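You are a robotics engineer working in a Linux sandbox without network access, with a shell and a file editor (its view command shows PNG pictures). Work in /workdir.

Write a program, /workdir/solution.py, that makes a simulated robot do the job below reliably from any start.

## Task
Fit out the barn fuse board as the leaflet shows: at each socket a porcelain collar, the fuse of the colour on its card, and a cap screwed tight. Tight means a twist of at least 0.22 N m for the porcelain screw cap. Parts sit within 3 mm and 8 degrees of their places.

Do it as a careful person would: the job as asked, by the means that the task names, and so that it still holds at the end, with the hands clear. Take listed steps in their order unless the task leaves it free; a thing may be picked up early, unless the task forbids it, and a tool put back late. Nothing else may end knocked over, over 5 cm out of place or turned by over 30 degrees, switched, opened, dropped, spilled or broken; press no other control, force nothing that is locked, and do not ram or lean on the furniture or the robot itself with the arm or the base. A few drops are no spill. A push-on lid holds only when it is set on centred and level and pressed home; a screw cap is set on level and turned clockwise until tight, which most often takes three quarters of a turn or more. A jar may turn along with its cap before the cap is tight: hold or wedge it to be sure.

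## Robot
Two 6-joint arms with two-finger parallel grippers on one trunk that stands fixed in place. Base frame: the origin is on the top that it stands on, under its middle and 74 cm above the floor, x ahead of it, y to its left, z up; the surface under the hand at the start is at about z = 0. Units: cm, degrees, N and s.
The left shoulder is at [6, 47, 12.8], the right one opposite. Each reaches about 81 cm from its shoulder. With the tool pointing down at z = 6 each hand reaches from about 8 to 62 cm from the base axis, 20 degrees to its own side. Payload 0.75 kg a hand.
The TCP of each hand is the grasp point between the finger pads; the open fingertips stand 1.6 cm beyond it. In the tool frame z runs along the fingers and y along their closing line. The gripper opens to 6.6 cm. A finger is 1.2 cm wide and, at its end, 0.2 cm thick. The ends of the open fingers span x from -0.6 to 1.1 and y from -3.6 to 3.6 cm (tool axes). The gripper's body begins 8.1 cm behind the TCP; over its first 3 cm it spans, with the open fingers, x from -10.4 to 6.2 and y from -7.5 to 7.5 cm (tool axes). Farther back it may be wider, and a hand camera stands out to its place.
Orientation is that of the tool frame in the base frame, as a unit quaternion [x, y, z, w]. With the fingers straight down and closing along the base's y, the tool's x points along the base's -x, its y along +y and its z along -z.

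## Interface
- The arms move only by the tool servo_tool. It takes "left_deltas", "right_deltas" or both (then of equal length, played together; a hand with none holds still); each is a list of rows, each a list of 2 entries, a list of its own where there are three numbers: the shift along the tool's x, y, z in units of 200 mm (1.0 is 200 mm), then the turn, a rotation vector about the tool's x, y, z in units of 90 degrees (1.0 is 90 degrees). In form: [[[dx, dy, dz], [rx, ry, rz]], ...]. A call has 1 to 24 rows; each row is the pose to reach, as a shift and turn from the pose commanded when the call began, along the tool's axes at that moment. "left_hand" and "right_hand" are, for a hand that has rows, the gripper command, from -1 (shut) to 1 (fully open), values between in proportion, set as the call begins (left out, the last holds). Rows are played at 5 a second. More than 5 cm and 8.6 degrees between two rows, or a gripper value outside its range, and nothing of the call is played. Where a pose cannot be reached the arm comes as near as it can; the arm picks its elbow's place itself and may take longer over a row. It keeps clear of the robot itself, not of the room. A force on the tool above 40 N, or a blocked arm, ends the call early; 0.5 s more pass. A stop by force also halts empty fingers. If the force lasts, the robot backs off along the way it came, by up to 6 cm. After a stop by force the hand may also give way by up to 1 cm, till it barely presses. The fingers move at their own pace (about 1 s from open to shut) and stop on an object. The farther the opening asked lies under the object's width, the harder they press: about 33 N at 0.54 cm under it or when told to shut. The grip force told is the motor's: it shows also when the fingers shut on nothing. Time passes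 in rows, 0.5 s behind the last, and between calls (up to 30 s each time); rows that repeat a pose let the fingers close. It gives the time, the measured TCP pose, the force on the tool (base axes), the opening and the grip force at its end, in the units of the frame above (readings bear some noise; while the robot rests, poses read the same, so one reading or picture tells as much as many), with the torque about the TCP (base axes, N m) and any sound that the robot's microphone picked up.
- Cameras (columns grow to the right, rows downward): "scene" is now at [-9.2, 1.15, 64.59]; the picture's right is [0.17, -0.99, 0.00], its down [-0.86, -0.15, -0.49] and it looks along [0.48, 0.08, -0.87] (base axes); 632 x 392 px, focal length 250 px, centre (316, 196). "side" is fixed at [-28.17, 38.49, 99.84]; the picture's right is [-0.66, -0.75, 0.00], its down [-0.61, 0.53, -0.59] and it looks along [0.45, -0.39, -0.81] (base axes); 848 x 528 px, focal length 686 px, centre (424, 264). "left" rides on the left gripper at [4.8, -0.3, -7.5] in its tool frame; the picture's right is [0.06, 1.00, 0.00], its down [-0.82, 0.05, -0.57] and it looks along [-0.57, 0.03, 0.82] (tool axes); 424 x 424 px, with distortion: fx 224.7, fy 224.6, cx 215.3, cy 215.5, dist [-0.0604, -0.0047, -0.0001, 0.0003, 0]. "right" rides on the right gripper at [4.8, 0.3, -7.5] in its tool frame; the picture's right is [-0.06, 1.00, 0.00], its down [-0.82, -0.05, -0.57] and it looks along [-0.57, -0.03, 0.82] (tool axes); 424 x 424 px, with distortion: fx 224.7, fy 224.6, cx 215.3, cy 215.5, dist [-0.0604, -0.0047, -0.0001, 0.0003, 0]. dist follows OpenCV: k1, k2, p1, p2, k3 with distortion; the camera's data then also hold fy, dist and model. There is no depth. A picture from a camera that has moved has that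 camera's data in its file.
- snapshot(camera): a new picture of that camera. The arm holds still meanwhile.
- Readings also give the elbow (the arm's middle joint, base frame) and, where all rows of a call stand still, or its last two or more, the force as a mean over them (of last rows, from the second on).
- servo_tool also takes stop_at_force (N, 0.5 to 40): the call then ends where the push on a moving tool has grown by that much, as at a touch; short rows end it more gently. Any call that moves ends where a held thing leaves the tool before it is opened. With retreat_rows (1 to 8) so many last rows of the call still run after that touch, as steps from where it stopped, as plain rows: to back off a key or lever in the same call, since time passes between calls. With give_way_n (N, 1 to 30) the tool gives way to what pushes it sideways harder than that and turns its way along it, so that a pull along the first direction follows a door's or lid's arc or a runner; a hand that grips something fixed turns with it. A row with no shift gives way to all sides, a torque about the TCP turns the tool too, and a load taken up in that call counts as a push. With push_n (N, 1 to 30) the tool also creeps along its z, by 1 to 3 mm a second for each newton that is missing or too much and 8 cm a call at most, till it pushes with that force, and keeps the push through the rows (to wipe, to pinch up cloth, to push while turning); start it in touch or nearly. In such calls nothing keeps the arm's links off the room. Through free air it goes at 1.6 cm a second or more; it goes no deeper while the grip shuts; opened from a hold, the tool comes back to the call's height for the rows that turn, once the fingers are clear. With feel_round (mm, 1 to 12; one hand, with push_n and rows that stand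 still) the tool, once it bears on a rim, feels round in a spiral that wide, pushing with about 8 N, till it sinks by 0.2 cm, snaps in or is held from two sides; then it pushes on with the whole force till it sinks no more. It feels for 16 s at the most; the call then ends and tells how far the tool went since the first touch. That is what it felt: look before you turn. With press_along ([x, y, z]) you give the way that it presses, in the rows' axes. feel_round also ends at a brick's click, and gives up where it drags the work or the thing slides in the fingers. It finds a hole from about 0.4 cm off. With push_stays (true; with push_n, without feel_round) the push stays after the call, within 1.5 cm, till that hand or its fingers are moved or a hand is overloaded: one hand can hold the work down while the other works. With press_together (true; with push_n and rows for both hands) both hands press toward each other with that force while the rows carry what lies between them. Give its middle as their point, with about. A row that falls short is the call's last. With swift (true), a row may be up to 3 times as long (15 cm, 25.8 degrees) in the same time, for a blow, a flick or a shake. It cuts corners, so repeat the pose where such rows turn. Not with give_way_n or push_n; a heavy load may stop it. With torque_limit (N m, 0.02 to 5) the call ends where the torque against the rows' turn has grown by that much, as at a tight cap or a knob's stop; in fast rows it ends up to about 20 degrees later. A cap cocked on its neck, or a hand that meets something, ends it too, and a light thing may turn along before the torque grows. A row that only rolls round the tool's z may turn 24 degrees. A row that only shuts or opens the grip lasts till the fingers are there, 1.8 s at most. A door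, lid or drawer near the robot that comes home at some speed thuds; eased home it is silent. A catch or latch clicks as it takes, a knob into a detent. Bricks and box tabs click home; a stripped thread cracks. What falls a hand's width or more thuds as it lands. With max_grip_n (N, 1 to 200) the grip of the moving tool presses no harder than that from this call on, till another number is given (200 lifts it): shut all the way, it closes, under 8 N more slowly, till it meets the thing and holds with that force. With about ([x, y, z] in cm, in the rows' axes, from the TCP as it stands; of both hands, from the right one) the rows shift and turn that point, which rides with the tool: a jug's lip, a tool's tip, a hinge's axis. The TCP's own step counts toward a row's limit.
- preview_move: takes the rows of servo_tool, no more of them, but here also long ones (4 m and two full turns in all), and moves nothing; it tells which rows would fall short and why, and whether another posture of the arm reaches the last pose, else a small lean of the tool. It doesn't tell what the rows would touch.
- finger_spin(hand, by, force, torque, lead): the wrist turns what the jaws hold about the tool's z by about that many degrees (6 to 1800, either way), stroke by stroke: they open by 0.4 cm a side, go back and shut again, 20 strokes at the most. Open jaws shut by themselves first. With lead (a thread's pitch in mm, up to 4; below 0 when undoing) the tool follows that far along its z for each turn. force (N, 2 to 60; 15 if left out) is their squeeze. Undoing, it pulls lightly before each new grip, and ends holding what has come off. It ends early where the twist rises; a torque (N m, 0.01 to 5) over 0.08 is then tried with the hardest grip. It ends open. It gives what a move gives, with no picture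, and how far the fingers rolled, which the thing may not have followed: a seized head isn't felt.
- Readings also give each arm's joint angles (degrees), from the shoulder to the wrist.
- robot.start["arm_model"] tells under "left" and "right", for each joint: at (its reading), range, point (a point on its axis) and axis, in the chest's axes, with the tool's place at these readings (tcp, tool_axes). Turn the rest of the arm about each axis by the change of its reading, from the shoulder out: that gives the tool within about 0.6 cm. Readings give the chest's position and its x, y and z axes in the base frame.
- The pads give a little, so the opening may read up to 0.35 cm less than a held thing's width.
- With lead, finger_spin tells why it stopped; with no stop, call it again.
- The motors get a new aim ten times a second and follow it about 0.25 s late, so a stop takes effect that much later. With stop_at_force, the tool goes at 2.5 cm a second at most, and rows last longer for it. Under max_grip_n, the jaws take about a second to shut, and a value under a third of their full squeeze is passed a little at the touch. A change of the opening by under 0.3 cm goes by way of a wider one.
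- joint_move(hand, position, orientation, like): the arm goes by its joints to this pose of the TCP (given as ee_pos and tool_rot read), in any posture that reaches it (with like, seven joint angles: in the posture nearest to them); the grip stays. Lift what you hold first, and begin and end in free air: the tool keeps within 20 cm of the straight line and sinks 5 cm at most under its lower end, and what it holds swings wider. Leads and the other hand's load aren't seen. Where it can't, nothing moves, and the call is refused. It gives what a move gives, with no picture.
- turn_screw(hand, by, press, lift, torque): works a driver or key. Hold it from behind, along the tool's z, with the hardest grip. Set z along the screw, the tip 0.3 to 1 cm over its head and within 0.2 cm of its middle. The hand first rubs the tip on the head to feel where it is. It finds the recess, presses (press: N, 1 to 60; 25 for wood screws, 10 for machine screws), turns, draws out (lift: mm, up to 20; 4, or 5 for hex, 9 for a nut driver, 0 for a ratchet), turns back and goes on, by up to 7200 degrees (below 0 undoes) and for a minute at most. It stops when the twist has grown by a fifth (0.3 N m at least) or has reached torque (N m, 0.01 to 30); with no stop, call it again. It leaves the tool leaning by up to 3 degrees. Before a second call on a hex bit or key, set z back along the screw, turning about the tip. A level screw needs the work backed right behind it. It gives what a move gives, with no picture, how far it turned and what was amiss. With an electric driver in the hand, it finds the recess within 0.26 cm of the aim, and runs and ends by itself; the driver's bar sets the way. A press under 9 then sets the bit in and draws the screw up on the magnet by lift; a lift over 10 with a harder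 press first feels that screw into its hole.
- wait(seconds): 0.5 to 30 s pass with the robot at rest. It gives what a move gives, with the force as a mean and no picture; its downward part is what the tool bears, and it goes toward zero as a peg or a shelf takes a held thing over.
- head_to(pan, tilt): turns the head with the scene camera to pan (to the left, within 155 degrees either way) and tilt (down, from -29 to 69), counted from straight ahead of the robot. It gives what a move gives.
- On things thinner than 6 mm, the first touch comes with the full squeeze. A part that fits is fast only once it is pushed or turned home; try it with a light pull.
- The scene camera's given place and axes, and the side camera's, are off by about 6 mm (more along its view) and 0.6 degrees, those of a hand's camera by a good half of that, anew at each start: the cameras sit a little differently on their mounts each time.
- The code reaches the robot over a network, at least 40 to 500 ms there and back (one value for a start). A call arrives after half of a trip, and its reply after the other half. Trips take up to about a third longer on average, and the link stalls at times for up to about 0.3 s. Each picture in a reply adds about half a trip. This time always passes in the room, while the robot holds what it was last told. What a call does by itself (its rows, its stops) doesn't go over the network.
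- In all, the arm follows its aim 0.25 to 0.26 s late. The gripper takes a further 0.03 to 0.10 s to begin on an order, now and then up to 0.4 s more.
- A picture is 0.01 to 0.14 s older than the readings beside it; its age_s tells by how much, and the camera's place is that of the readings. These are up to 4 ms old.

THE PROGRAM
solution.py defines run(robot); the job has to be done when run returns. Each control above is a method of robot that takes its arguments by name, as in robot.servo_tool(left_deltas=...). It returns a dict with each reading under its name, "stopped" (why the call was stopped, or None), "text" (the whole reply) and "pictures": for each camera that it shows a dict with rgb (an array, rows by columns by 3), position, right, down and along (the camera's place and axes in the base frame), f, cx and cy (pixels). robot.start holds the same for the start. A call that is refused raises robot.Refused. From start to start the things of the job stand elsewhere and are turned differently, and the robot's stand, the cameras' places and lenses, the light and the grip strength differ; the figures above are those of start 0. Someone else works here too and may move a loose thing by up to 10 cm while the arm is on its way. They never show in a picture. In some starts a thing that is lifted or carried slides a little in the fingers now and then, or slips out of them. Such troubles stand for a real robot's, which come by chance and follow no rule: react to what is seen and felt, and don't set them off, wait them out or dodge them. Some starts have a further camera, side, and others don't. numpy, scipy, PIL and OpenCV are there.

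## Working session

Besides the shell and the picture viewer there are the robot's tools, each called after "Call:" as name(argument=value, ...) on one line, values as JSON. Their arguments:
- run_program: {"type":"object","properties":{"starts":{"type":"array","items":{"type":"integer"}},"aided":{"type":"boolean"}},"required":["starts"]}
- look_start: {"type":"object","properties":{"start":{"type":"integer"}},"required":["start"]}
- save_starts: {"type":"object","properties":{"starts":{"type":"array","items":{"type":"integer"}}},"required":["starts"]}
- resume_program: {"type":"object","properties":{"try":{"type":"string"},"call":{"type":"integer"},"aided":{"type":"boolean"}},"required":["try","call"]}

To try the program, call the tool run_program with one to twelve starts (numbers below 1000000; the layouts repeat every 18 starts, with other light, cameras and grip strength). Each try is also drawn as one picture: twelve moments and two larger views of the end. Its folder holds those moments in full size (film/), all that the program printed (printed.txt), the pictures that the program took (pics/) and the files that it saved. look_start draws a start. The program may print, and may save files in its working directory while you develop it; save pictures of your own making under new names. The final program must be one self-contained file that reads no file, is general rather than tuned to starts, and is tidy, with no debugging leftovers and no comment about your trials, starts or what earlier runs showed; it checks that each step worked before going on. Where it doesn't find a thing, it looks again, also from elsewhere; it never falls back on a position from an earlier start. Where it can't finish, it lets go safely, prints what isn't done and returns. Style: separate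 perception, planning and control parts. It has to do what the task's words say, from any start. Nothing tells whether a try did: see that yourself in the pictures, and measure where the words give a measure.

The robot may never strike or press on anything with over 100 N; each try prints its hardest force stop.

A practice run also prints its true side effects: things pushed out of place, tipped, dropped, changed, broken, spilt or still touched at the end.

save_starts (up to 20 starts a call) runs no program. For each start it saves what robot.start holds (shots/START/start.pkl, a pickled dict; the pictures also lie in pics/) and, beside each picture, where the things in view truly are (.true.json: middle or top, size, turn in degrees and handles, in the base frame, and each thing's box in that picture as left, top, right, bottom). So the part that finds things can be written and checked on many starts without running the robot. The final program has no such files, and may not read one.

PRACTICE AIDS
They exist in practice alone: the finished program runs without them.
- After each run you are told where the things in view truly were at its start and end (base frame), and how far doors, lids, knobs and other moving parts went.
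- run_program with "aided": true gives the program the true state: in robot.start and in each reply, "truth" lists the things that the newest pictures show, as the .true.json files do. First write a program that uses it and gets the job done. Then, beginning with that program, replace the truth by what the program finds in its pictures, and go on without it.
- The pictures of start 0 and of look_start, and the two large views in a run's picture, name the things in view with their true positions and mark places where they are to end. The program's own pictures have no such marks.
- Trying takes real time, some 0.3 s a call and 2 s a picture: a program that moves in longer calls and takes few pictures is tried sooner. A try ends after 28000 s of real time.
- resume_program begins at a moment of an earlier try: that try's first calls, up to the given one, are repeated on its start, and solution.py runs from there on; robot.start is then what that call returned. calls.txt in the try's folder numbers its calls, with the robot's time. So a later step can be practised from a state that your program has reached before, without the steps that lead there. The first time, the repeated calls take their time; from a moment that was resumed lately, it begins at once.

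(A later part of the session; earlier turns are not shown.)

```bash
cd /workdir && ls && wc -l src/*.py && cat solution.py && cat dev/harness.py && cat src/a_geometry.py src/b_shapes.py
```

```text
dev
pics
runs
shots
solution.py
src
start0
v
  132 src/a_geometry.py
  122 src/b_shapes.py
  410 src/c_perception.py
   99 src/d_calibration.py
  187 src/e_planning.py
  115 src/f_control.py
  230 src/g_job.py
 1295 total
import sys; sys.path.insert(0,'/workdir/dev')
import prog as P, harness as H, numpy as np, traceback
def run(robot):
    r=H.install(P,robot);job=P.Job(r)
    try:
        job.prepare();H.truth_parts(P,job)
        for kind,s in (('collar',2),('collar',1),('fuse',2),('fuse',1),('cap',2)):
            job.fit(kind,s)
        job.park()
    except Exception: H.log(traceback.format_exc());print(traceback.format_exc()[-400:])
    H.finish(job)
"""development only: logs what the program sees and does"""
import sys,pickle,time,os,traceback,numpy as np,cv2
np.set_printoptions(precision=2,suppress=True,linewidth=200)
class Spy:
    def __init__(s,robot): s._r=robot;s.start=robot.start;s.Refused=robot.Refused;s.n=0;s.clock=0;s.truth=None;s.last=None
    def __getattr__(s,k):
        f=getattr(s._r,k)
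        def g(**kw):
            r=f(**kw);s.n+=1;s.clock=r.get('clock',s.clock)
            if k=='snapshot': s.truth=r.get('truth')
            if r.get('stopped') or k in('finger_spin',) or 'out of reach' in r['text']: log('REPLY',k,r.get('stopped'),[l for l in r['text'].split('\n') if not l.startswith(('left_','right_','chest','head','clock'))])
            return r
        return g
F=None;SPY=None;DATA=[];CUR={}
def log(*a): print(f'[{SPY.n} {SPY.clock:.0f}s]',*a,file=F,flush=True)
def install(P,robot):
    global F,SPY
    F=open('log.txt','w');SPY=Spy(robot);os.makedirs('ov',exist_ok=True)
    def pr(*a): log('PRINT',*a);print(*a) if not str(a[0]).startswith('  ') else None
    P.print=pr
    vi=P.View.__init__
    def init(s,picture,place):
        vi(s,picture,place);s.pic=picture
    P.View.__init__=init
    av=P.Arm.view
    def view(s,picture=None):
        v=av(s,picture);v.name=f'{SPY.n:04d}';v.ov=cv2.resize(v.pic['rgb'],None,fx=2,fy=2,interpolation=cv2.INTER_CUBIC);v.rec=dict(n=SPY.n,side=s.side,q=s.q.copy(),opening=s.opening,place=v.place.copy(),tool=s.tool,held=s.held and (s.held.kind,s.held.colour,s.held.place.copy()),pic={k:x for k,x in v.pic.items() if k!='rgb'},png=cv2.imencode('.png',v.pic['rgb'])[1],fits=[],truth=SPY.truth,caller=sys._getframe(1).f_code.co_name);DATA.append(v.rec)
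        cv2.imwrite(f'ov/{v.name}.jpg',v.ov[:,:,::-1]);return v
    P.Arm.view=view
    fe=P.fit_edges
    def fit(view,edges_for,start,pivot,doubt,*a,**k):
        f=fe(view,edges_for,start,pivot,doubt,*a,**k);who=sys._getframe(1).f_code.co_name
        if hasattr(view,'ov'):
            E=edges_for(P.carry(P.inverse(f.place),view.eye));W=P.carry(f.place,E.points);W=W[view.shows(W)];W=W[~view.hidden(W,k.get('solids',()))] if len(W) else W
            for u in view.project(W): cv2.circle(view.ov,tuple(((u+.5)*16-4).astype(int)),9,(255,0,255) if 'board' in who else (0,255,255) if f.support>.5 else (255,0,0),-1,cv2.LINE_AA,3)
            cv2.imwrite(f'ov/{view.name}.jpg',view.ov[:,:,::-1]);view.rec['fits'].append((who,P.inverse(view.place)@f.place,f.support,f.count))
            d=P.step_between(start,f.place,pivot);log('fit',who,f'sup {f.support:.2f} n {f.count}',d[:3],np.degrees(d[3:]).round(1))
        elif who=='finger_fit': log('fingers',f'sup {f.support:.2f}',f.place[:3,3])
        return f
    P.fit_edges=fit
    fo=P.Arm.follow
    def follow(s,w,*a,**k):
        q0=s.q.copy();t0=s.tool;fo(s,w,*a,**k);g=s.calibration.tool(s.side,w[-1]);e=P.step_between(g,s.tool,g[:3,3])
        log('  move',s.side[0],f'{np.linalg.norm(g[:3,3]-t0[:3,3]):.2f} to',g[:3,3].round(1),'err',e[:3],'dq',np.degrees(w[-1]-q0),'eq',np.degrees(s.q-w[-1]))
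    P.Arm.follow=follow
    gr=P.Arm.grip
    def grip(s,o,*a,**k):
        r=gr(s,o,*a,**k);log('grip',o,'->',s.opening,s.reply[s.side+'_grip_force']);return r
    P.Arm.grip=grip
    return SPY
def finish(job=None):
    pickle.dump(dict(data=DATA,state=job and job.calibration.state,mounts=job and job.calibration.mounts,colours=job and job.bench and job.bench.colours),open('data.pkl','wb'))
    if job: log('state',job.calibration.state[:3],[(np.degrees(job.calibration.arm_state(s,None)[:8]),job.calibration.arm_state(s,None)[8:11]) for s in ('left','right')])
def truth_parts(P,job):
    T={}
    job.robot.head_to(pan=0,tilt=63)
    for t in job.robot.snapshot(camera='scene')['truth']:
        n=t['name'];k='collar' if 'collar' in n else 'cap' if 'cap' in n else 'fuse' if 'cartridge' in n else None
        if k and t['foot_top_z'][0]<0.5: T[id(t)]=P.Part(k,P.pose((*t['centre'][:2],0)),n.split()[0] if k=='fuse' else None)
    job.bench.loose=list(T.values())
"""Fit out the barn fuse board: a collar, a fuse and a tight cap at each socket.

Lengths are in cm and angles in radians. Poses are 4 x 4 matrices, in the base
frame unless said otherwise. The file has these parts: geometry, the robot's and
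the things' shapes, perception, calibration, planning, control and the job.
"""
import itertools
from collections import namedtuple

import cv2
import numpy as np
from scipy.spatial.transform import Rotation

DEG = np.pi / 180
UP = np.array([0.0, 0.0, 1.0])


class Setback(Exception):
    """A step did not work out; it may be tried again."""


# ------------------------------------------------------------------ geometry

def rot(vector):
    return cv2.Rodrigues(np.asarray(vector, float))[0]


def rot_y(angle):
    c, s = np.cos(angle), np.sin(angle)
    return np.array([[c, 0, s], [0, 1, 0], [-s, 0, c]])


def rot_z(angle):
    c, s = np.cos(angle), np.sin(angle)
    return np.array([[c, -s, 0], [s, c, 0], [0, 0, 1]])


def rot_vector(matrix):
    return Rotation.from_matrix(matrix).as_rotvec()


def pose(position=(0, 0, 0), turn=np.eye(3)):
    place = np.eye(4)
    place[:3, :3], place[:3, 3] = turn, position
    return place


def inverse(place):
    return pose(-place[:3, :3].T @ place[:3, 3], place[:3, :3].T)


def carry(place, points):
    return np.asarray(points) @ place[:3, :3].T + place[:3, 3]


def shifted(place, offset):
    return pose(place[:3, 3] + offset, place[:3, :3])


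def nudged(place, step, pivot):
    """The pose turned by step[3:] about the pivot and shifted by step[:3]."""
    turn = rot(step[3:])
    return pose(pivot + turn @ (place[:3, 3] - pivot) + step[:3], turn @ place[:3, :3])


def step_between(start, end, pivot):
    """The step that nudges start into end."""
    motion = end @ inverse(start)
    return np.r_[carry(motion, pivot) - pivot, rot_vector(motion[:3, :3])]


def unit(vectors):
    vectors = np.asarray(vectors, float)
    return vectors / (np.linalg.norm(vectors, axis=-1, keepdims=True) + 1e-12)


def angle_between(a, b):
    return np.arctan2(np.linalg.norm(np.cross(a, b)), np.dot(a, b))


def turn_onto(a, b):
    """The smallest rotation that takes direction a to direction b."""
    return rot(unit(np.cross(a, b)) * angle_between(a, b))


def wrapped(angle):
    return (angle + np.pi) % (2 * np.pi) - np.pi


def span(reach, step):
    count = int(round(reach / step))
    return np.arange(-count, count + 1) * step


def grid(*axes):
    return np.stack(np.meshgrid(*axes, indexing="ij"), -1).reshape(-1, len(axes)).astype(float)


def outside_by(excess):
    return np.linalg.norm(np.maximum(excess, 0), axis=-1) + np.minimum(excess.max(-1), 0)


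class Box:
    def __init__(self, place, low, high):
        self.half = (np.array(high) - low) / 2
        self.place = place @ pose((np.array(high) + low) / 2)
        self.back = inverse(self.place)

    def distance(self, points):
        return outside_by(np.abs(carry(self.back, points)) - self.half)


class Drum:
    """A cylinder, or a tube, along the z axis of its pose."""

    def __init__(self, place, radius, bottom, top, bore=-1e3):
        self.radius, self.bore, self.half = radius, bore, (top - bottom) / 2
        self.place = place @ pose((0, 0, (top + bottom) / 2))
        self.back = inverse(self.place)

    def distance(self, points):
        local = carry(self.back, points)
        out = np.hypot(local[..., 0], local[..., 1])
        radial = np.maximum(out - self.radius, self.bore - out)
        return outside_by(np.stack([radial, np.abs(local[..., 2]) - self.half], -1))


def distance_to(solids, points):
    nearest = np.full(np.shape(points)[:-1], 1e3)
    for solid in solids:
        nearest = np.minimum(nearest, solid.distance(points))
    return nearest


# --------------------------------------------------------- the robot's shape

SIDES = ("left", "right")
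SHOULDER = {"left": np.array([6, 47, 12.8]), "right": np.array([6, -47, 12.8])}
JOINT_SIGNS = {"left": np.array([-1, 1, 1, -1, 1, -1]), "right": np.ones(6)}
UPPER_ARM, FOREARM, HAND = np.array([5.955, 0, 30.0]), 30.0, 19.98
JOINT_LOW = np.array([-172, -100, 17, -171, 8, -171]) * DEG
JOINT_HIGH = np.array([172, 68, 172, 171, 122, 171]) * DEG
FULL_OPENING = 6.6

Chain = namedtuple("Chain", "tool elbow wrist axes")


def chain(side, q):
    """Forward kinematics: tool pose, elbow, wrist and the six joint axes."""
    waist = rot_z(q[0])
    fore = waist @ rot_y(q[1] + q[2])
    rolled = fore @ rot_z(q[3])
    tool = rolled @ rot_y(q[4]) @ rot_z(q[5])
    elbow = SHOULDER[side] + waist @ rot_y(q[1]) @ UPPER_ARM
    wrist = elbow + FOREARM * fore[:, 2]
    axes = np.array([UP, waist[:, 1], waist[:, 1], fore[:, 2], rolled[:, 1], tool[:, 2]])
    return Chain(pose(wrist + HAND * tool[:, 2], tool), elbow, wrist, axes)


def joints_for(side, tool):
    """Inverse kinematics, elbow up; None where the arm cannot stretch that far."""
    reach = tool[:3, 3] - HAND * tool[:3, 2] - SHOULDER[side]
    upper, length = np.linalg.norm(UPPER_ARM), np.linalg.norm(reach)
    cosine = (length ** 2 - upper ** 2 - FOREARM ** 2) / (2 * upper * FOREARM)
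    if abs(cosine) >= 1:
        return None
    bend, offset = np.arccos(cosine), np.arctan2(UPPER_ARM[0], UPPER_ARM[2])
    waist = np.arctan2(reach[1], reach[0])
    shoulder = (np.arccos(reach[2] / length) - offset
                - np.arctan2(FOREARM * np.sin(bend), upper + FOREARM * cosine))
    hand = (rot_z(waist) @ rot_y(shoulder + bend + offset)).T @ tool[:3, :3]
    return np.array([waist, shoulder, bend + offset, np.arctan2(hand[1, 2], hand[0, 2]),
                     np.arccos(np.clip(hand[2, 2], -1, 1)), np.arctan2(hand[2, 1], -hand[2, 0])])


def pointing_down(heading=0.0, pitch=0.0):
    """Tool orientation: the camera looks towards heading, the fingers lean that way by pitch."""
    return rot_z(heading) @ rot_y(np.pi - pitch)


def hand_balls(opening):
    """Balls (x, y, z, radius) in the tool frame that cover the hand."""
    finger = [(x, 0.15, 1.3, 0.3) for x in (-0.2, 0.3, 0.8)]
    finger += [(x, 0.3, 0.6, 0.5) for x in (-0.1, 0.7)]
    finger += [(0.2, 0.6, -0.5, 1.0), (0.1, 1.1, -2.2, 1.6), (0, 1.6, -4.4, 2.3), (0, 1.8, -6.5, 2.5)]
    balls = [(x, sign * (opening / 2 + y), z, r) for x, y, z, r in finger for sign in (1, -1)]
    balls += [(x, y, -9.6, 1.5) for x in (-4, 0, 4.7) for y in (-6, -3, 0, 3, 6)]
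    balls += [(-7.6, y, z, 3.0) for y in (-1.5, 1.5) for z in (-11, -15)]
    balls += [(4.8, 0, -8.3, 1.8), (0, 0, -13, 5.0), (0, 0, -18, 4.5)]
    return np.array(balls)


def robot_solids():
    """The camera mast and the two arm stands."""
    solids = [Drum(pose(), 5.2, 0, 9), Drum(pose((0, 0, 4), rot_y(-14 * DEG)), 3.0, 0, 70)]
    for side in SIDES:
        stand = pose(SHOULDER[side] * [1, 1, 0])
        solids += [Drum(stand, 11, 0, 2), Drum(stand, 6.5, 0, 16), Box(stand, (-22, -6, 0), (0, 6, 7))]
    return solids


# -------------------------------------------------------- the things' shapes

# Parts are round about their z axis and stand on their origin.
RADIUS = {"collar": 2.35, "fuse": 1.1, "cap": 1.75}
HEIGHT = {"collar": 1.1, "fuse": 5.0, "cap": 3.5}
COLLAR_BORE = 1.67
HUES = {"green": 135, "blue": 222, "red": 0, "yellow": 48}

# The board's origin lies on the bench under the middle of its row of sockets; the cards are on its -x side.
SOCKET_Y = (1.5 - np.arange(4)) * 7.38
CARD_X, CARD_Y, CARD_HALF = -5.18, (10.865, 3.49, -3.49, -10.865), (1.61, 3.11)
PATCH_Y, PATCH_HALF = 1.86, (1.337, 0.985)
BASE_X, BASE_HALF_Y = (-2.985, 2.9), 2.73
PLATE_TOP, BASE_TOP, NECK_TOP = 1.7, 4.015, 5.23
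NECK_RADIUS, NECK_BORE = 1.585, 1.467

LEAFLET_WIDTH, LEAFLET_LENGTH, LEAFLET_LEAN = 42.0, 29.7, 26 * DEG
BLOCK_HALF, BLOCK_TOP = (2.4, 11.2), 2.2


class Part:
    def __init__(self, kind, place, colour=None):
        self.kind, self.place, self.colour = kind, place, colour

    def __str__(self):
        return f"{self.colour} {self.kind}" if self.colour else self.kind

    @property
    def middle(self):
        return carry(self.place, UP * HEIGHT[self.kind] / 2)

    def solid(self):
        bore = {"bore": COLLAR_BORE} if self.kind == "collar" else {}
        return Drum(self.place, RADIUS[self.kind], 0, HEIGHT[self.kind], **bore)


def board_solids(board, sockets=range(4)):
    solids = [Box(board, (-7.8, -16.3, 0), (5.0, 16.3, PLATE_TOP))]
    for index in sockets:
        socket = board @ pose((0, SOCKET_Y[index], 0))
        solids.append(Box(socket, (BASE_X[0], -BASE_HALF_Y, 0), (BASE_X[1], BASE_HALF_Y, BASE_TOP)))
        solids.append(Drum(socket, NECK_RADIUS, BASE_TOP, NECK_TOP, NECK_BORE))
    return solids


def leaflet_solid(foot):
    """The leaflet leans back from the middle of its front edge."""
    return Box(foot @ pose(turn=rot_y(LEAFLET_LEAN)), (0, -LEAFLET_WIDTH / 2, 0),
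               (18, LEAFLET_WIDTH / 2, LEAFLET_LENGTH))


def block_solid(place):
    return Box(place, (-BLOCK_HALF[0], -BLOCK_HALF[1], 0), (*BLOCK_HALF, BLOCK_TOP))
```

```bash
cd /workdir && cat src/c_perception.py
```

```text
# ---------------------------------------------------- perception: edge models

# An edge model holds points, their tangents, and the step in red, green and blue that the picture
# takes to the right of each tangent. Outlines run anticlockwise, so that step is the one outward.
Edges = namedtuple("Edges", "points tangents steps")
BRIGHTER = np.array([0.58, 0.58, 0.58])
OFF_BRASS = np.array([0.15, 0.45, 0.88])
ONTO_BRASS = np.array([0.81, 0.56, 0.15])
OFF_WOOD = np.array([-0.4, 0.9, 0.1])
OFF_COLOUR = {"green": np.array([0.85, -0.55, 0.1]), "blue": np.array([0.55, 0.3, -0.75]),
              "red": np.array([-0.55, 0.8, 0.1]), "yellow": np.array([-0.5, -0.1, 0.85]), None: BRIGHTER}


def part_lines(kind, colour):
    """A part's arcs (the half that shows, height, radius, step) and its flank (from, to, radius, step)."""
    if kind == "collar":
        return ([("far", 1.1, 2.35, -BRIGHTER), ("near", 0.02, 2.31, -BRIGHTER),
                 ("near", 1.05, 1.707, BRIGHTER), ("far", 0.86, 1.67, BRIGHTER)], (0.2, 0.9, 2.35, -BRIGHTER))
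    if kind == "cap":
        return ([("far", 3.43, 1.75, -BRIGHTER), ("near", 1.41, 1.76, -BRIGHTER), ("all", 3.5, 0.466, BRIGHTER)],
                (1.6, 3.2, 1.76, -BRIGHTER))
    if colour is None:
        return [("all", 4.5, 1.08, -BRIGHTER), ("all", 5.0, 0.55, BRIGHTER)], (4.3, 4.5, 1.08, -BRIGHTER)
    off_band = OFF_COLOUR[colour]
    return ([("near", 4.43, 1.1, -off_band), ("near", 1.39, 1.1, off_band), ("all", 5.0, 0.424, off_band),
             ("near", 0.755, 1.08, -BRIGHTER), ("far", 4.52, 1.06, -BRIGHTER)], (1.6, 4.2, 1.1, off_band))


def joined(pieces):
    return Edges(*(np.concatenate(column) for column in zip(*pieces)))


def line(start, end, count, step, inset=0.12):
    start, end = np.array(start, float), np.array(end, float)
    along = np.linspace(inset, 1 - inset, count)[:, None]
    return Edges(start + (end - start) * along, np.tile(unit(end - start), (count, 1)), np.tile(step, (count, 1)))


def arc(centre, radius, angles, step):
    outward = np.stack([np.cos(angles), np.sin(angles), 0 * angles], 1)
    return Edges(centre + radius * outward, np.cross(UP, outward), np.tile(step, (len(angles), 1)))


def rectangle(x0, x1, y0, y1, z, spacing, step):
    """The four sides, whose outward directions are -y, +x, +y and -x."""
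    corners = np.array([(x0, y0, z), (x1, y0, z), (x1, y1, z), (x0, y1, z)])
    return [line(a, b, max(3, int(np.linalg.norm(b - a) / spacing)), step)
            for a, b in zip(corners, np.roll(corners, -1, 0))]


def faces(side, eye, by=0.0):
    return np.cross(side.tangents[0], UP) @ (eye - side.points[0]) > by


def visible_angles(half, eye, radius):
    """Angles round a circle about the z axis: its near or far half as seen from the eye, or all."""
    towards = np.arctan2(eye[1], eye[0])
    near = np.arccos(min(1, radius / max(np.hypot(eye[0], eye[1]), 1e-6)))
    if half == "near":
        return towards + np.linspace(-0.88, 0.88, int(13 * near)) * near
    if half == "far":
        return towards + np.pi + np.linspace(-0.95, 0.95, 24) * (np.pi - near)
    if half == "flanks":
        return towards + np.array([near, -near] if near else [])
    return np.arange(16) * np.pi / 8


def part_edges(kind, colour, eye):
    arcs, flank = part_lines(kind, colour)
    pieces = [arc(UP * z, radius, visible_angles(half, eye, radius), step * np.sign(eye[2] - z))
              for half, z, radius, step in arcs]
    low, high, radius, step = flank
    count = int(2 + (high - low) * 4 * np.sin(angle_between(eye - UP * high, UP)))
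    for angle, (z0, z1) in zip(visible_angles("flanks", eye, radius), ((low, high), (high, low))):
        x, y = radius * np.cos(angle), radius * np.sin(angle)
        pieces.append(line((x, y, z0), (x, y, z1), count, step, 0))
    return joined(pieces)


def board_edges(eye, colours, bare, spacing=0.45):
    """Cards and socket bases, and the brass necks of the sockets that are still bare."""
    pieces = []
    for socket, (y, card) in enumerate(zip(SOCKET_Y, CARD_Y)):
        for middle, half, step in ((card, CARD_HALF, -BRIGHTER),
                                   (card + PATCH_Y, PATCH_HALF, OFF_COLOUR[colours[socket]])):
            pieces += rectangle(CARD_X - half[0], CARD_X + half[0], middle - half[1], middle + half[1],
                                PLATE_TOP, spacing, step)
        for side in rectangle(*BASE_X, y - BASE_HALF_Y, y + BASE_HALF_Y, BASE_TOP, spacing, -BRIGHTER):
            if not faces(side, eye, -0.5):
                pieces.append(side)
        if socket in bare:
            for half, z, radius, step in (("far", NECK_TOP, NECK_RADIUS, OFF_BRASS),
                                          ("near", BASE_TOP, NECK_RADIUS, OFF_BRASS),
                                          ("near", NECK_TOP, NECK_BORE, ONTO_BRASS)):
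                pieces.append(arc((0, y, z), radius, visible_angles(half, eye - (0, y, 0), radius + 0.5), step))
    return joined(pieces)


def leaflet_edges():
    slope, half = rot_y(LEAFLET_LEAN) @ UP * LEAFLET_LENGTH * 0.7, np.array([0, LEAFLET_WIDTH / 2, 0])
    return joined([line(half, -half, 24, -BRIGHTER, 0.03), line(-half, slope - half, 12, -BRIGHTER, 0.03),
                   line(slope + half, half, 12, -BRIGHTER, 0.03)])


def block_edges(eye):
    x, y = BLOCK_HALF
    low, high = (rectangle(-x, x, -y, y, z, 0.7, OFF_WOOD) for z in (0, BLOCK_TOP))
    return joined([foot if faces(foot, eye) else top for foot, top in zip(low, high)])


# One finger's outline as its hand's camera sees it, in the tool frame with the gripper shut.
FINGER_OUTLINE = [((-0.162, -0.009, 1.519), (-2.507, 0.647, -5), 24, 0.06),
                  ((0.845, -0.009, 1.522), (-0.162, -0.009, 1.519), 5, 0.25),
                  ((1.623, 1.988, -2.5), (0.845, 0.111, 1.522), 20, 0.06)]


def finger_edges(opening):
    pieces, out, mirror = [], np.array([0, opening / 2, 0]), np.array([1, -1, 1])
    for start, end, count, inset in FINGER_OUTLINE:
        pieces.append(line(start + out, end + out, count, BRIGHTER, inset))
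        pieces.append(line((end + out) * mirror, (start + out) * mirror, count, BRIGHTER, inset))
    return joined(pieces)


# ------------------------------------------------ perception: fitting to pictures

Fit = namedtuple("Fit", "place support count information")


def camera_pose(picture):
    axes = np.stack([picture["right"], picture["down"], picture["along"]], 1)
    left, _, right = np.linalg.svd(axes)
    return pose(picture["position"], left @ right)


class View:
    """A picture and the pose of the camera that took it."""

    def __init__(self, picture, place):
        self.image = picture["rgb"].astype(np.float32)
        self.focal = np.array([picture["f"], picture.get("fy", picture["f"])])
        self.centre = np.array([picture["cx"], picture["cy"]]) - 0.5
        self.distortion = np.array(picture.get("dist", np.zeros(5)))
        self.place = place
        self.clear = np.zeros(self.image.shape[:2], np.uint8)
        self.clear[4:-4, 4:-4] = 1

    @property
    def eye(self):
        return self.place[:3, 3]

    def project(self, points):
        local = (points - self.eye) @ self.place[:3, :3]
        flat = np.clip(local[..., :2] / np.maximum(local[..., 2:], 1e-3), -4, 4)
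        squared = np.minimum((flat ** 2).sum(-1, keepdims=True), 3.0)
        k1, k2 = self.distortion[:2]
        return flat * (1 + k1 * squared + k2 * squared ** 2) * self.focal + self.centre

    def cells(self, pixels):
        height, width = self.clear.shape
        rounded = np.rint(pixels).astype(int)
        return np.clip(rounded[..., 1], 0, height - 1), np.clip(rounded[..., 0], 0, width - 1)

    def shows(self, points):
        return self.clear[self.cells(self.project(points))] > 0

    def mask_out(self, points, margin=3):
        """Ignore the part of the picture that these points span."""
        hull = cv2.convexHull(np.rint(self.project(points)).astype(np.int32))
        cv2.fillConvexPoly(self.clear, hull, 0)
        cv2.polylines(self.clear, [hull], True, 0, 2 * margin)

    def hidden(self, points, solids):
        """Which points lie behind one of the solids."""
        rays = points[:, None] + unit(self.eye - points)[:, None] * (0.3 * 1.16 ** np.arange(24))[:, None]
        before = np.linalg.norm(rays - points[:, None], axis=2) < np.linalg.norm(self.eye - points, axis=1)[:, None]
        return ((distance_to(solids, rays) < -0.03) & before).any(1)

    def sample(self, pixels):
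        flat = pixels.reshape(-1, pixels.shape[-2], 2).astype(np.float32)
        values = cv2.remap(self.image, flat[..., 0], flat[..., 1], cv2.INTER_LINEAR, borderMode=cv2.BORDER_REPLICATE)
        return values.reshape(*pixels.shape[:-1], 3)

    def outline(self, points, tangents):
        """Pixels of edge points, and the edges' normals there."""
        pixels = self.project(points)
        along = unit(self.project(points + 0.01 * tangents) - pixels)
        return pixels, np.stack([-along[..., 1], along[..., 0]], -1)

    def colour_at(self, points):
        """The name of the colour that most of these points show, or None."""
        hue, saturation, _ = cv2.cvtColor(self.sample(self.project(points)[None]) / 255, cv2.COLOR_RGB2HSV)[0].T
        votes = {name: np.sum((np.abs(wrapped((hue - value) * DEG)) < 26 * DEG) * (saturation > 0.35) * saturation ** 2)
                 for name, value in HUES.items()}
        best = max(votes, key=votes.get)
        return best if votes[best] > 0.05 * len(points) else None


def sweep(view, edges, places, blur):
    """How well, from -1 to 1, the picture agrees with the edge model at each of many poses."""
    smooth = cv2.GaussianBlur(view.image, (0, 0), blur)
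    slopes = np.stack(np.gradient(smooth, axis=(0, 1))[::-1], 2) * blur
    scores = []
    for chunk in np.array_split(places, 1 + len(places) * len(edges.points) // 100000):
        turns = chunk[:, :3, :3].transpose(0, 2, 1)
        pixels, normals = view.outline(edges.points @ turns + chunk[:, None, :3, 3], edges.tangents @ turns)
        cells = view.cells(pixels)
        slope = np.einsum("knac,nc,kna->kn", slopes[cells], edges.steps, normals)
        seen = view.clear[cells]
        scores.append((seen * slope / (np.abs(slope) + 10)).sum(1) / np.maximum(seen.sum(1), 0.5 * seen.shape[1]))
    return np.concatenate(scores)


def nearest_edges(view, pixels, normals, steps, reach):
    """Offset along each normal of the strongest nearby edge, and its strength."""
    offsets = np.arange(-reach - 1.5, reach + 1.51, 0.5)
    probes = pixels[:, None] + offsets[:, None] * normals[:, None]
    sideways = (normals[:, ::-1] * [1, -1])[:, None]
    profile = np.einsum("nkc,nc->nk", sum(view.sample(probes + k * sideways) for k in (-1, 0, 1)) / 3, steps)
    slope = profile[:, 2:] - profile[:, :-2]
    before, here, after, offsets = slope[:, :-2], slope[:, 1:-1], slope[:, 2:], offsets[2:-2]
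    peaks = np.where((here >= after) & (here > before), here, 0)
    best = np.arange(len(pixels)), (peaks * np.exp(-0.5 * (offsets / reach) ** 2)).argmax(1)
    bend = np.minimum(before[best] - 2 * here[best] + after[best], -1e-6)
    return offsets[best[1]] + np.clip(0.25 * (before[best] - after[best]) / bend, -0.5, 0.5), peaks[best]


def fit_edges(view, edges_for, start, pivot, doubt, expected=None, solids=(), reaches=(5, 3, 2, 2)):
    """Refine a pose so that its edge model lies on the picture's edges.

    The pose is drawn towards the expected one; doubt is the covariance of the step about the pivot.
    """
    expected = start if expected is None else expected
    place, prior = start, np.linalg.inv(doubt)
    for reach in reaches:
        edges = edges_for(carry(inverse(place), view.eye))
        points = carry(place, edges.points)
        seen = view.shows(points)
        seen[seen] = ~view.hidden(points[seen], solids)
        if seen.sum() < 12:
            return Fit(place, 0.0, 0, np.zeros((6, 6)))
        pixels, normals = view.outline(points[seen], edges.tangents[seen] @ place[:3, :3].T)
        offsets, strength = nearest_edges(view, pixels, normals, edges.steps[seen], reach)
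        targets = pixels + offsets[:, None] * normals
        for _ in range(3):
            points = carry(place, edges.points[seen])
            pixels = view.project(points)
            miss = ((targets - pixels) * normals).sum(1)
            slide = np.stack([((view.project(points + 1e-3 * axis) - pixels) * normals).sum(1) * 1e3
                              for axis in np.eye(3)], 1)
            jacobian = np.hstack([slide, np.cross(points - pivot, slide)])
            weights = np.clip(strength / 8 - 0.5, 0, 1) / (1 + (3 * miss / reach) ** 2) * min(1, 40 / len(miss)) / 0.25
            information = jacobian.T @ (weights[:, None] * jacobian)
            pull = jacobian.T @ (weights * miss) + prior @ step_between(place, expected, pivot)
            place = nudged(place, np.linalg.solve(information + prior, pull), pivot)
    good = (np.abs(miss) < 1.2) & (strength > 7)
    return Fit(place, good.mean(), int(good.sum()), information)


def doubt_of(shift, turn, axes=np.eye(3)):
    """Covariance of a step, from standard deviations along and about the given axes."""
    frame = np.kron(np.eye(2), axes)
    return frame @ np.diag(np.r_[np.ones(3) * shift, np.ones(3) * turn] ** 2) @ frame.T


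def poses_on_bench(spots):
    """Upright poses for rows of x, y and heading."""
    places = np.tile(np.eye(4), (len(spots), 1, 1))
    places[:, :3, :3] = Rotation.from_rotvec(spots[:, 2:] * UP).as_matrix()
    places[:, :2, 3] = spots[:, :2]
    return places


def best_on_bench(view, edges, middle, reach, step, blur):
    """The best of a grid of upright poses about middle (x, y, heading), and its score."""
    spots = middle + grid(*(span(r, s) for r, s in zip(reach, step)))
    scores = sweep(view, edges, poses_on_bench(spots), blur)
    return spots[scores.argmax()], scores.max()


def find_fixture(view, edges, middle, reach):
    """Pose and score of a large thing on the bench, searched coarsely and then finely."""
    spot, _ = best_on_bench(view, edges, middle, reach, (0.8, 0.8, 4 * DEG), 2.0)
    spot, score = best_on_bench(view, edges, spot, (1, 1, 4 * DEG), (0.2, 0.2, DEG), 1.0)
    return poses_on_bench(spot[None])[0], score


def card_colours(view, board):
    patch = grid(span(0.6, 0.3), span(0.4, 0.4), [0])
    return [view.colour_at(carry(board, patch + (CARD_X, y + PATCH_Y, PLATE_TOP))) for y in CARD_Y]


def fuse_colour(view, place):
    eye = carry(inverse(place), view.eye)
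    facing = np.arctan2(eye[1], eye[0]) + span(0.6, 0.3)
    points = [arc(UP * z, RADIUS["fuse"], facing, BRIGHTER).points for z in (2.0, 2.7, 3.4)]
    points.append(grid(span(0.15, 0.15), span(0.15, 0.15), [HEIGHT["fuse"]]))
    return view.colour_at(carry(place, np.concatenate(points)))


def standing_parts(view, kind, colour, spots, solids, blur, most):
    """The best fits of an upright part near the given spots (x, y), as (score, fit), best first."""
    towards = view.eye[:2] - spots
    places = poses_on_bench(np.c_[spots, np.arctan2(towards[:, 1], towards[:, 0])])
    eye = np.array([max(np.median(np.linalg.norm(towards, axis=1)), 5), 0, view.eye[2]])
    scores, found = sweep(view, part_edges(kind, colour, eye), places, blur), []
    while len(found) < most and scores.max(initial=0) > 0.25:
        start = places[scores.argmax()]
        fit = fit_edges(view, lambda eye: part_edges(kind, colour, eye), start, start[:3, 3],
                        doubt_of((1, 1, 0.12), 0.4 * DEG), solids=solids, reaches=(2 * blur + 1, 2, 2))
        found.append((scores.max() * fit.support, fit))
        scores[np.linalg.norm(spots - start[:2, 3], axis=1) < 2.0] = 0
    return sorted(found, key=lambda entry: -entry[0])


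def finger_fit(picture, mount, opening):
    """The tool's pose as its own camera sees the fingers; the camera is put at its stated mount."""
    view, edges = View(picture, mount), finger_edges(opening)
    places = np.array([pose(offset) for offset in grid(*[span(0.9, 0.15)] * 3)])
    start = places[sweep(view, edges, places, 2.5).argmax()]
    return fit_edges(view, lambda eye: edges, start, view.eye, doubt_of(1.0, 0.3 * DEG), pose(), reaches=(6, 4, 3, 2))


def mask_hand(view, tool, opening):
    """Ignore what the fingers and their carriages cover."""
    for sign in (1, -1):
        for piece in ([(0.9, 0, 1.55), (-0.2, 0, 1.55), (-2.5, 0.6, -5), (1.7, 2.1, -2.5), (0, 4, -5)],
                      [(1.7, 0.4, -2.7), (1.7, 6, -2.7), (-2.5, 0.6, -5), (-2.5, 8, -5), (-4, 0.6, -8), (0, 6, -7)]):
            view.mask_out(carry(tool, (np.array(piece) + (0, opening / 2, 0)) * (1, sign, 1)))


def mask_part(view, part, margin=3):
    angles = np.arange(24) * np.pi / 12
    rims = [arc(UP * z, RADIUS[part.kind], angles, BRIGHTER).points for z in (0, HEIGHT[part.kind])]
    view.mask_out(carry(part.place, np.concatenate(rims)), margin)


# ------------------------------------------------- perception: what is on the bench

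class Bench:
    """All that is known of the things on the bench."""

    def __init__(self, board, colours, leaflet, block):
        self.board, self.colours, self.leaflet, self.block = board, colours, leaflet, block
        self.loose = []
        self.fitted = [{} for _ in SOCKET_Y]

    def socket(self, index, height=0.0, board=None):
        return (self.board if board is None else board) @ pose((0, SOCKET_Y[index], height))

    def bare(self):
        return [index for index, parts in enumerate(self.fitted) if not parts]

    def fixtures(self):
        solids = robot_solids()
        if self.leaflet is not None:
            solids.append(leaflet_solid(self.leaflet))
        if self.block is not None:
            solids.append(block_solid(self.block))
        return solids

    def solids(self, but_part=None, but_socket=None):
        sockets = [index for index in range(len(SOCKET_Y)) if index != but_socket]
        parts = self.loose + [part for index in sockets for part in self.fitted[index].values()]
        return (self.fixtures() + board_solids(self.board, sockets)
                + [part.solid() for part in parts if part is not but_part])


def find_board(view):
    """The board's pose and its cards' colours in a picture of the whole bench, or None."""
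    middle = np.array([35.0, 0, 0])
    board, score = find_fixture(view, board_edges(view.eye - middle, [None] * 4, (), 1.3), middle, (22, 20, 32 * DEG))
    colours = card_colours(view, board)
    return (board, colours) if score > 0.4 and None not in colours else None


def find_leaflet(view, board):
    foot, score = find_fixture(view, leaflet_edges(), board[:3, 3] + (22, 0, 0), (18, 26, 32 * DEG))
    return foot if score > 0.45 else None


def find_block(view, board):
    middle = board[:3, 3] + (-13, 8, 0)
    place, score = find_fixture(view, block_edges(view.eye - middle), middle, (12, 22, 32 * DEG))
    return place if score > 0.3 else None


def find_loose_parts(view, bench):
    """The parts that stand on the bench, in a picture of all of it."""
    solids = bench.fixtures() + board_solids(bench.board)
    solids += [part.solid() for parts in bench.fitted for part in parts.values()]
    spots, parts = grid(np.arange(-14, 72, 0.35), span(58, 0.35)), []
    spots = spots[distance_to(solids, np.c_[spots, np.ones(len(spots))]) > 0.3]
    for kind, least in (("cap", 0.55), ("collar", 0.45), ("fuse", 0.3)):
        for score, fit in standing_parts(view, kind, None, spots, solids, 1.0, 9):
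            top = carry(fit.place, UP * HEIGHT[kind])[None]
            if score > least and not view.hidden(top, solids)[0] and not in_front_of(view, top[0], solids, kind):
                part = Part(kind, fit.place, fuse_colour(view, fit.place) if kind == "fuse" else None)
                parts.append(part)
                spots = spots[np.linalg.norm(spots - fit.place[:2, 3], axis=1) > RADIUS[kind] + 0.5]
    return parts


def in_front_of(view, top, solids, kind):
    """Whether the line of sight through a part's top goes on into a solid, which may pass for the part."""
    beyond = top + unit(top - view.eye) * np.arange(0, 6, 0.4)[:, None]
    beyond = beyond[beyond[:, 2] > max(PLATE_TOP + 0.7, HEIGHT[kind] - 2)]
    return bool((distance_to(solids, beyond) < 0).any())
```

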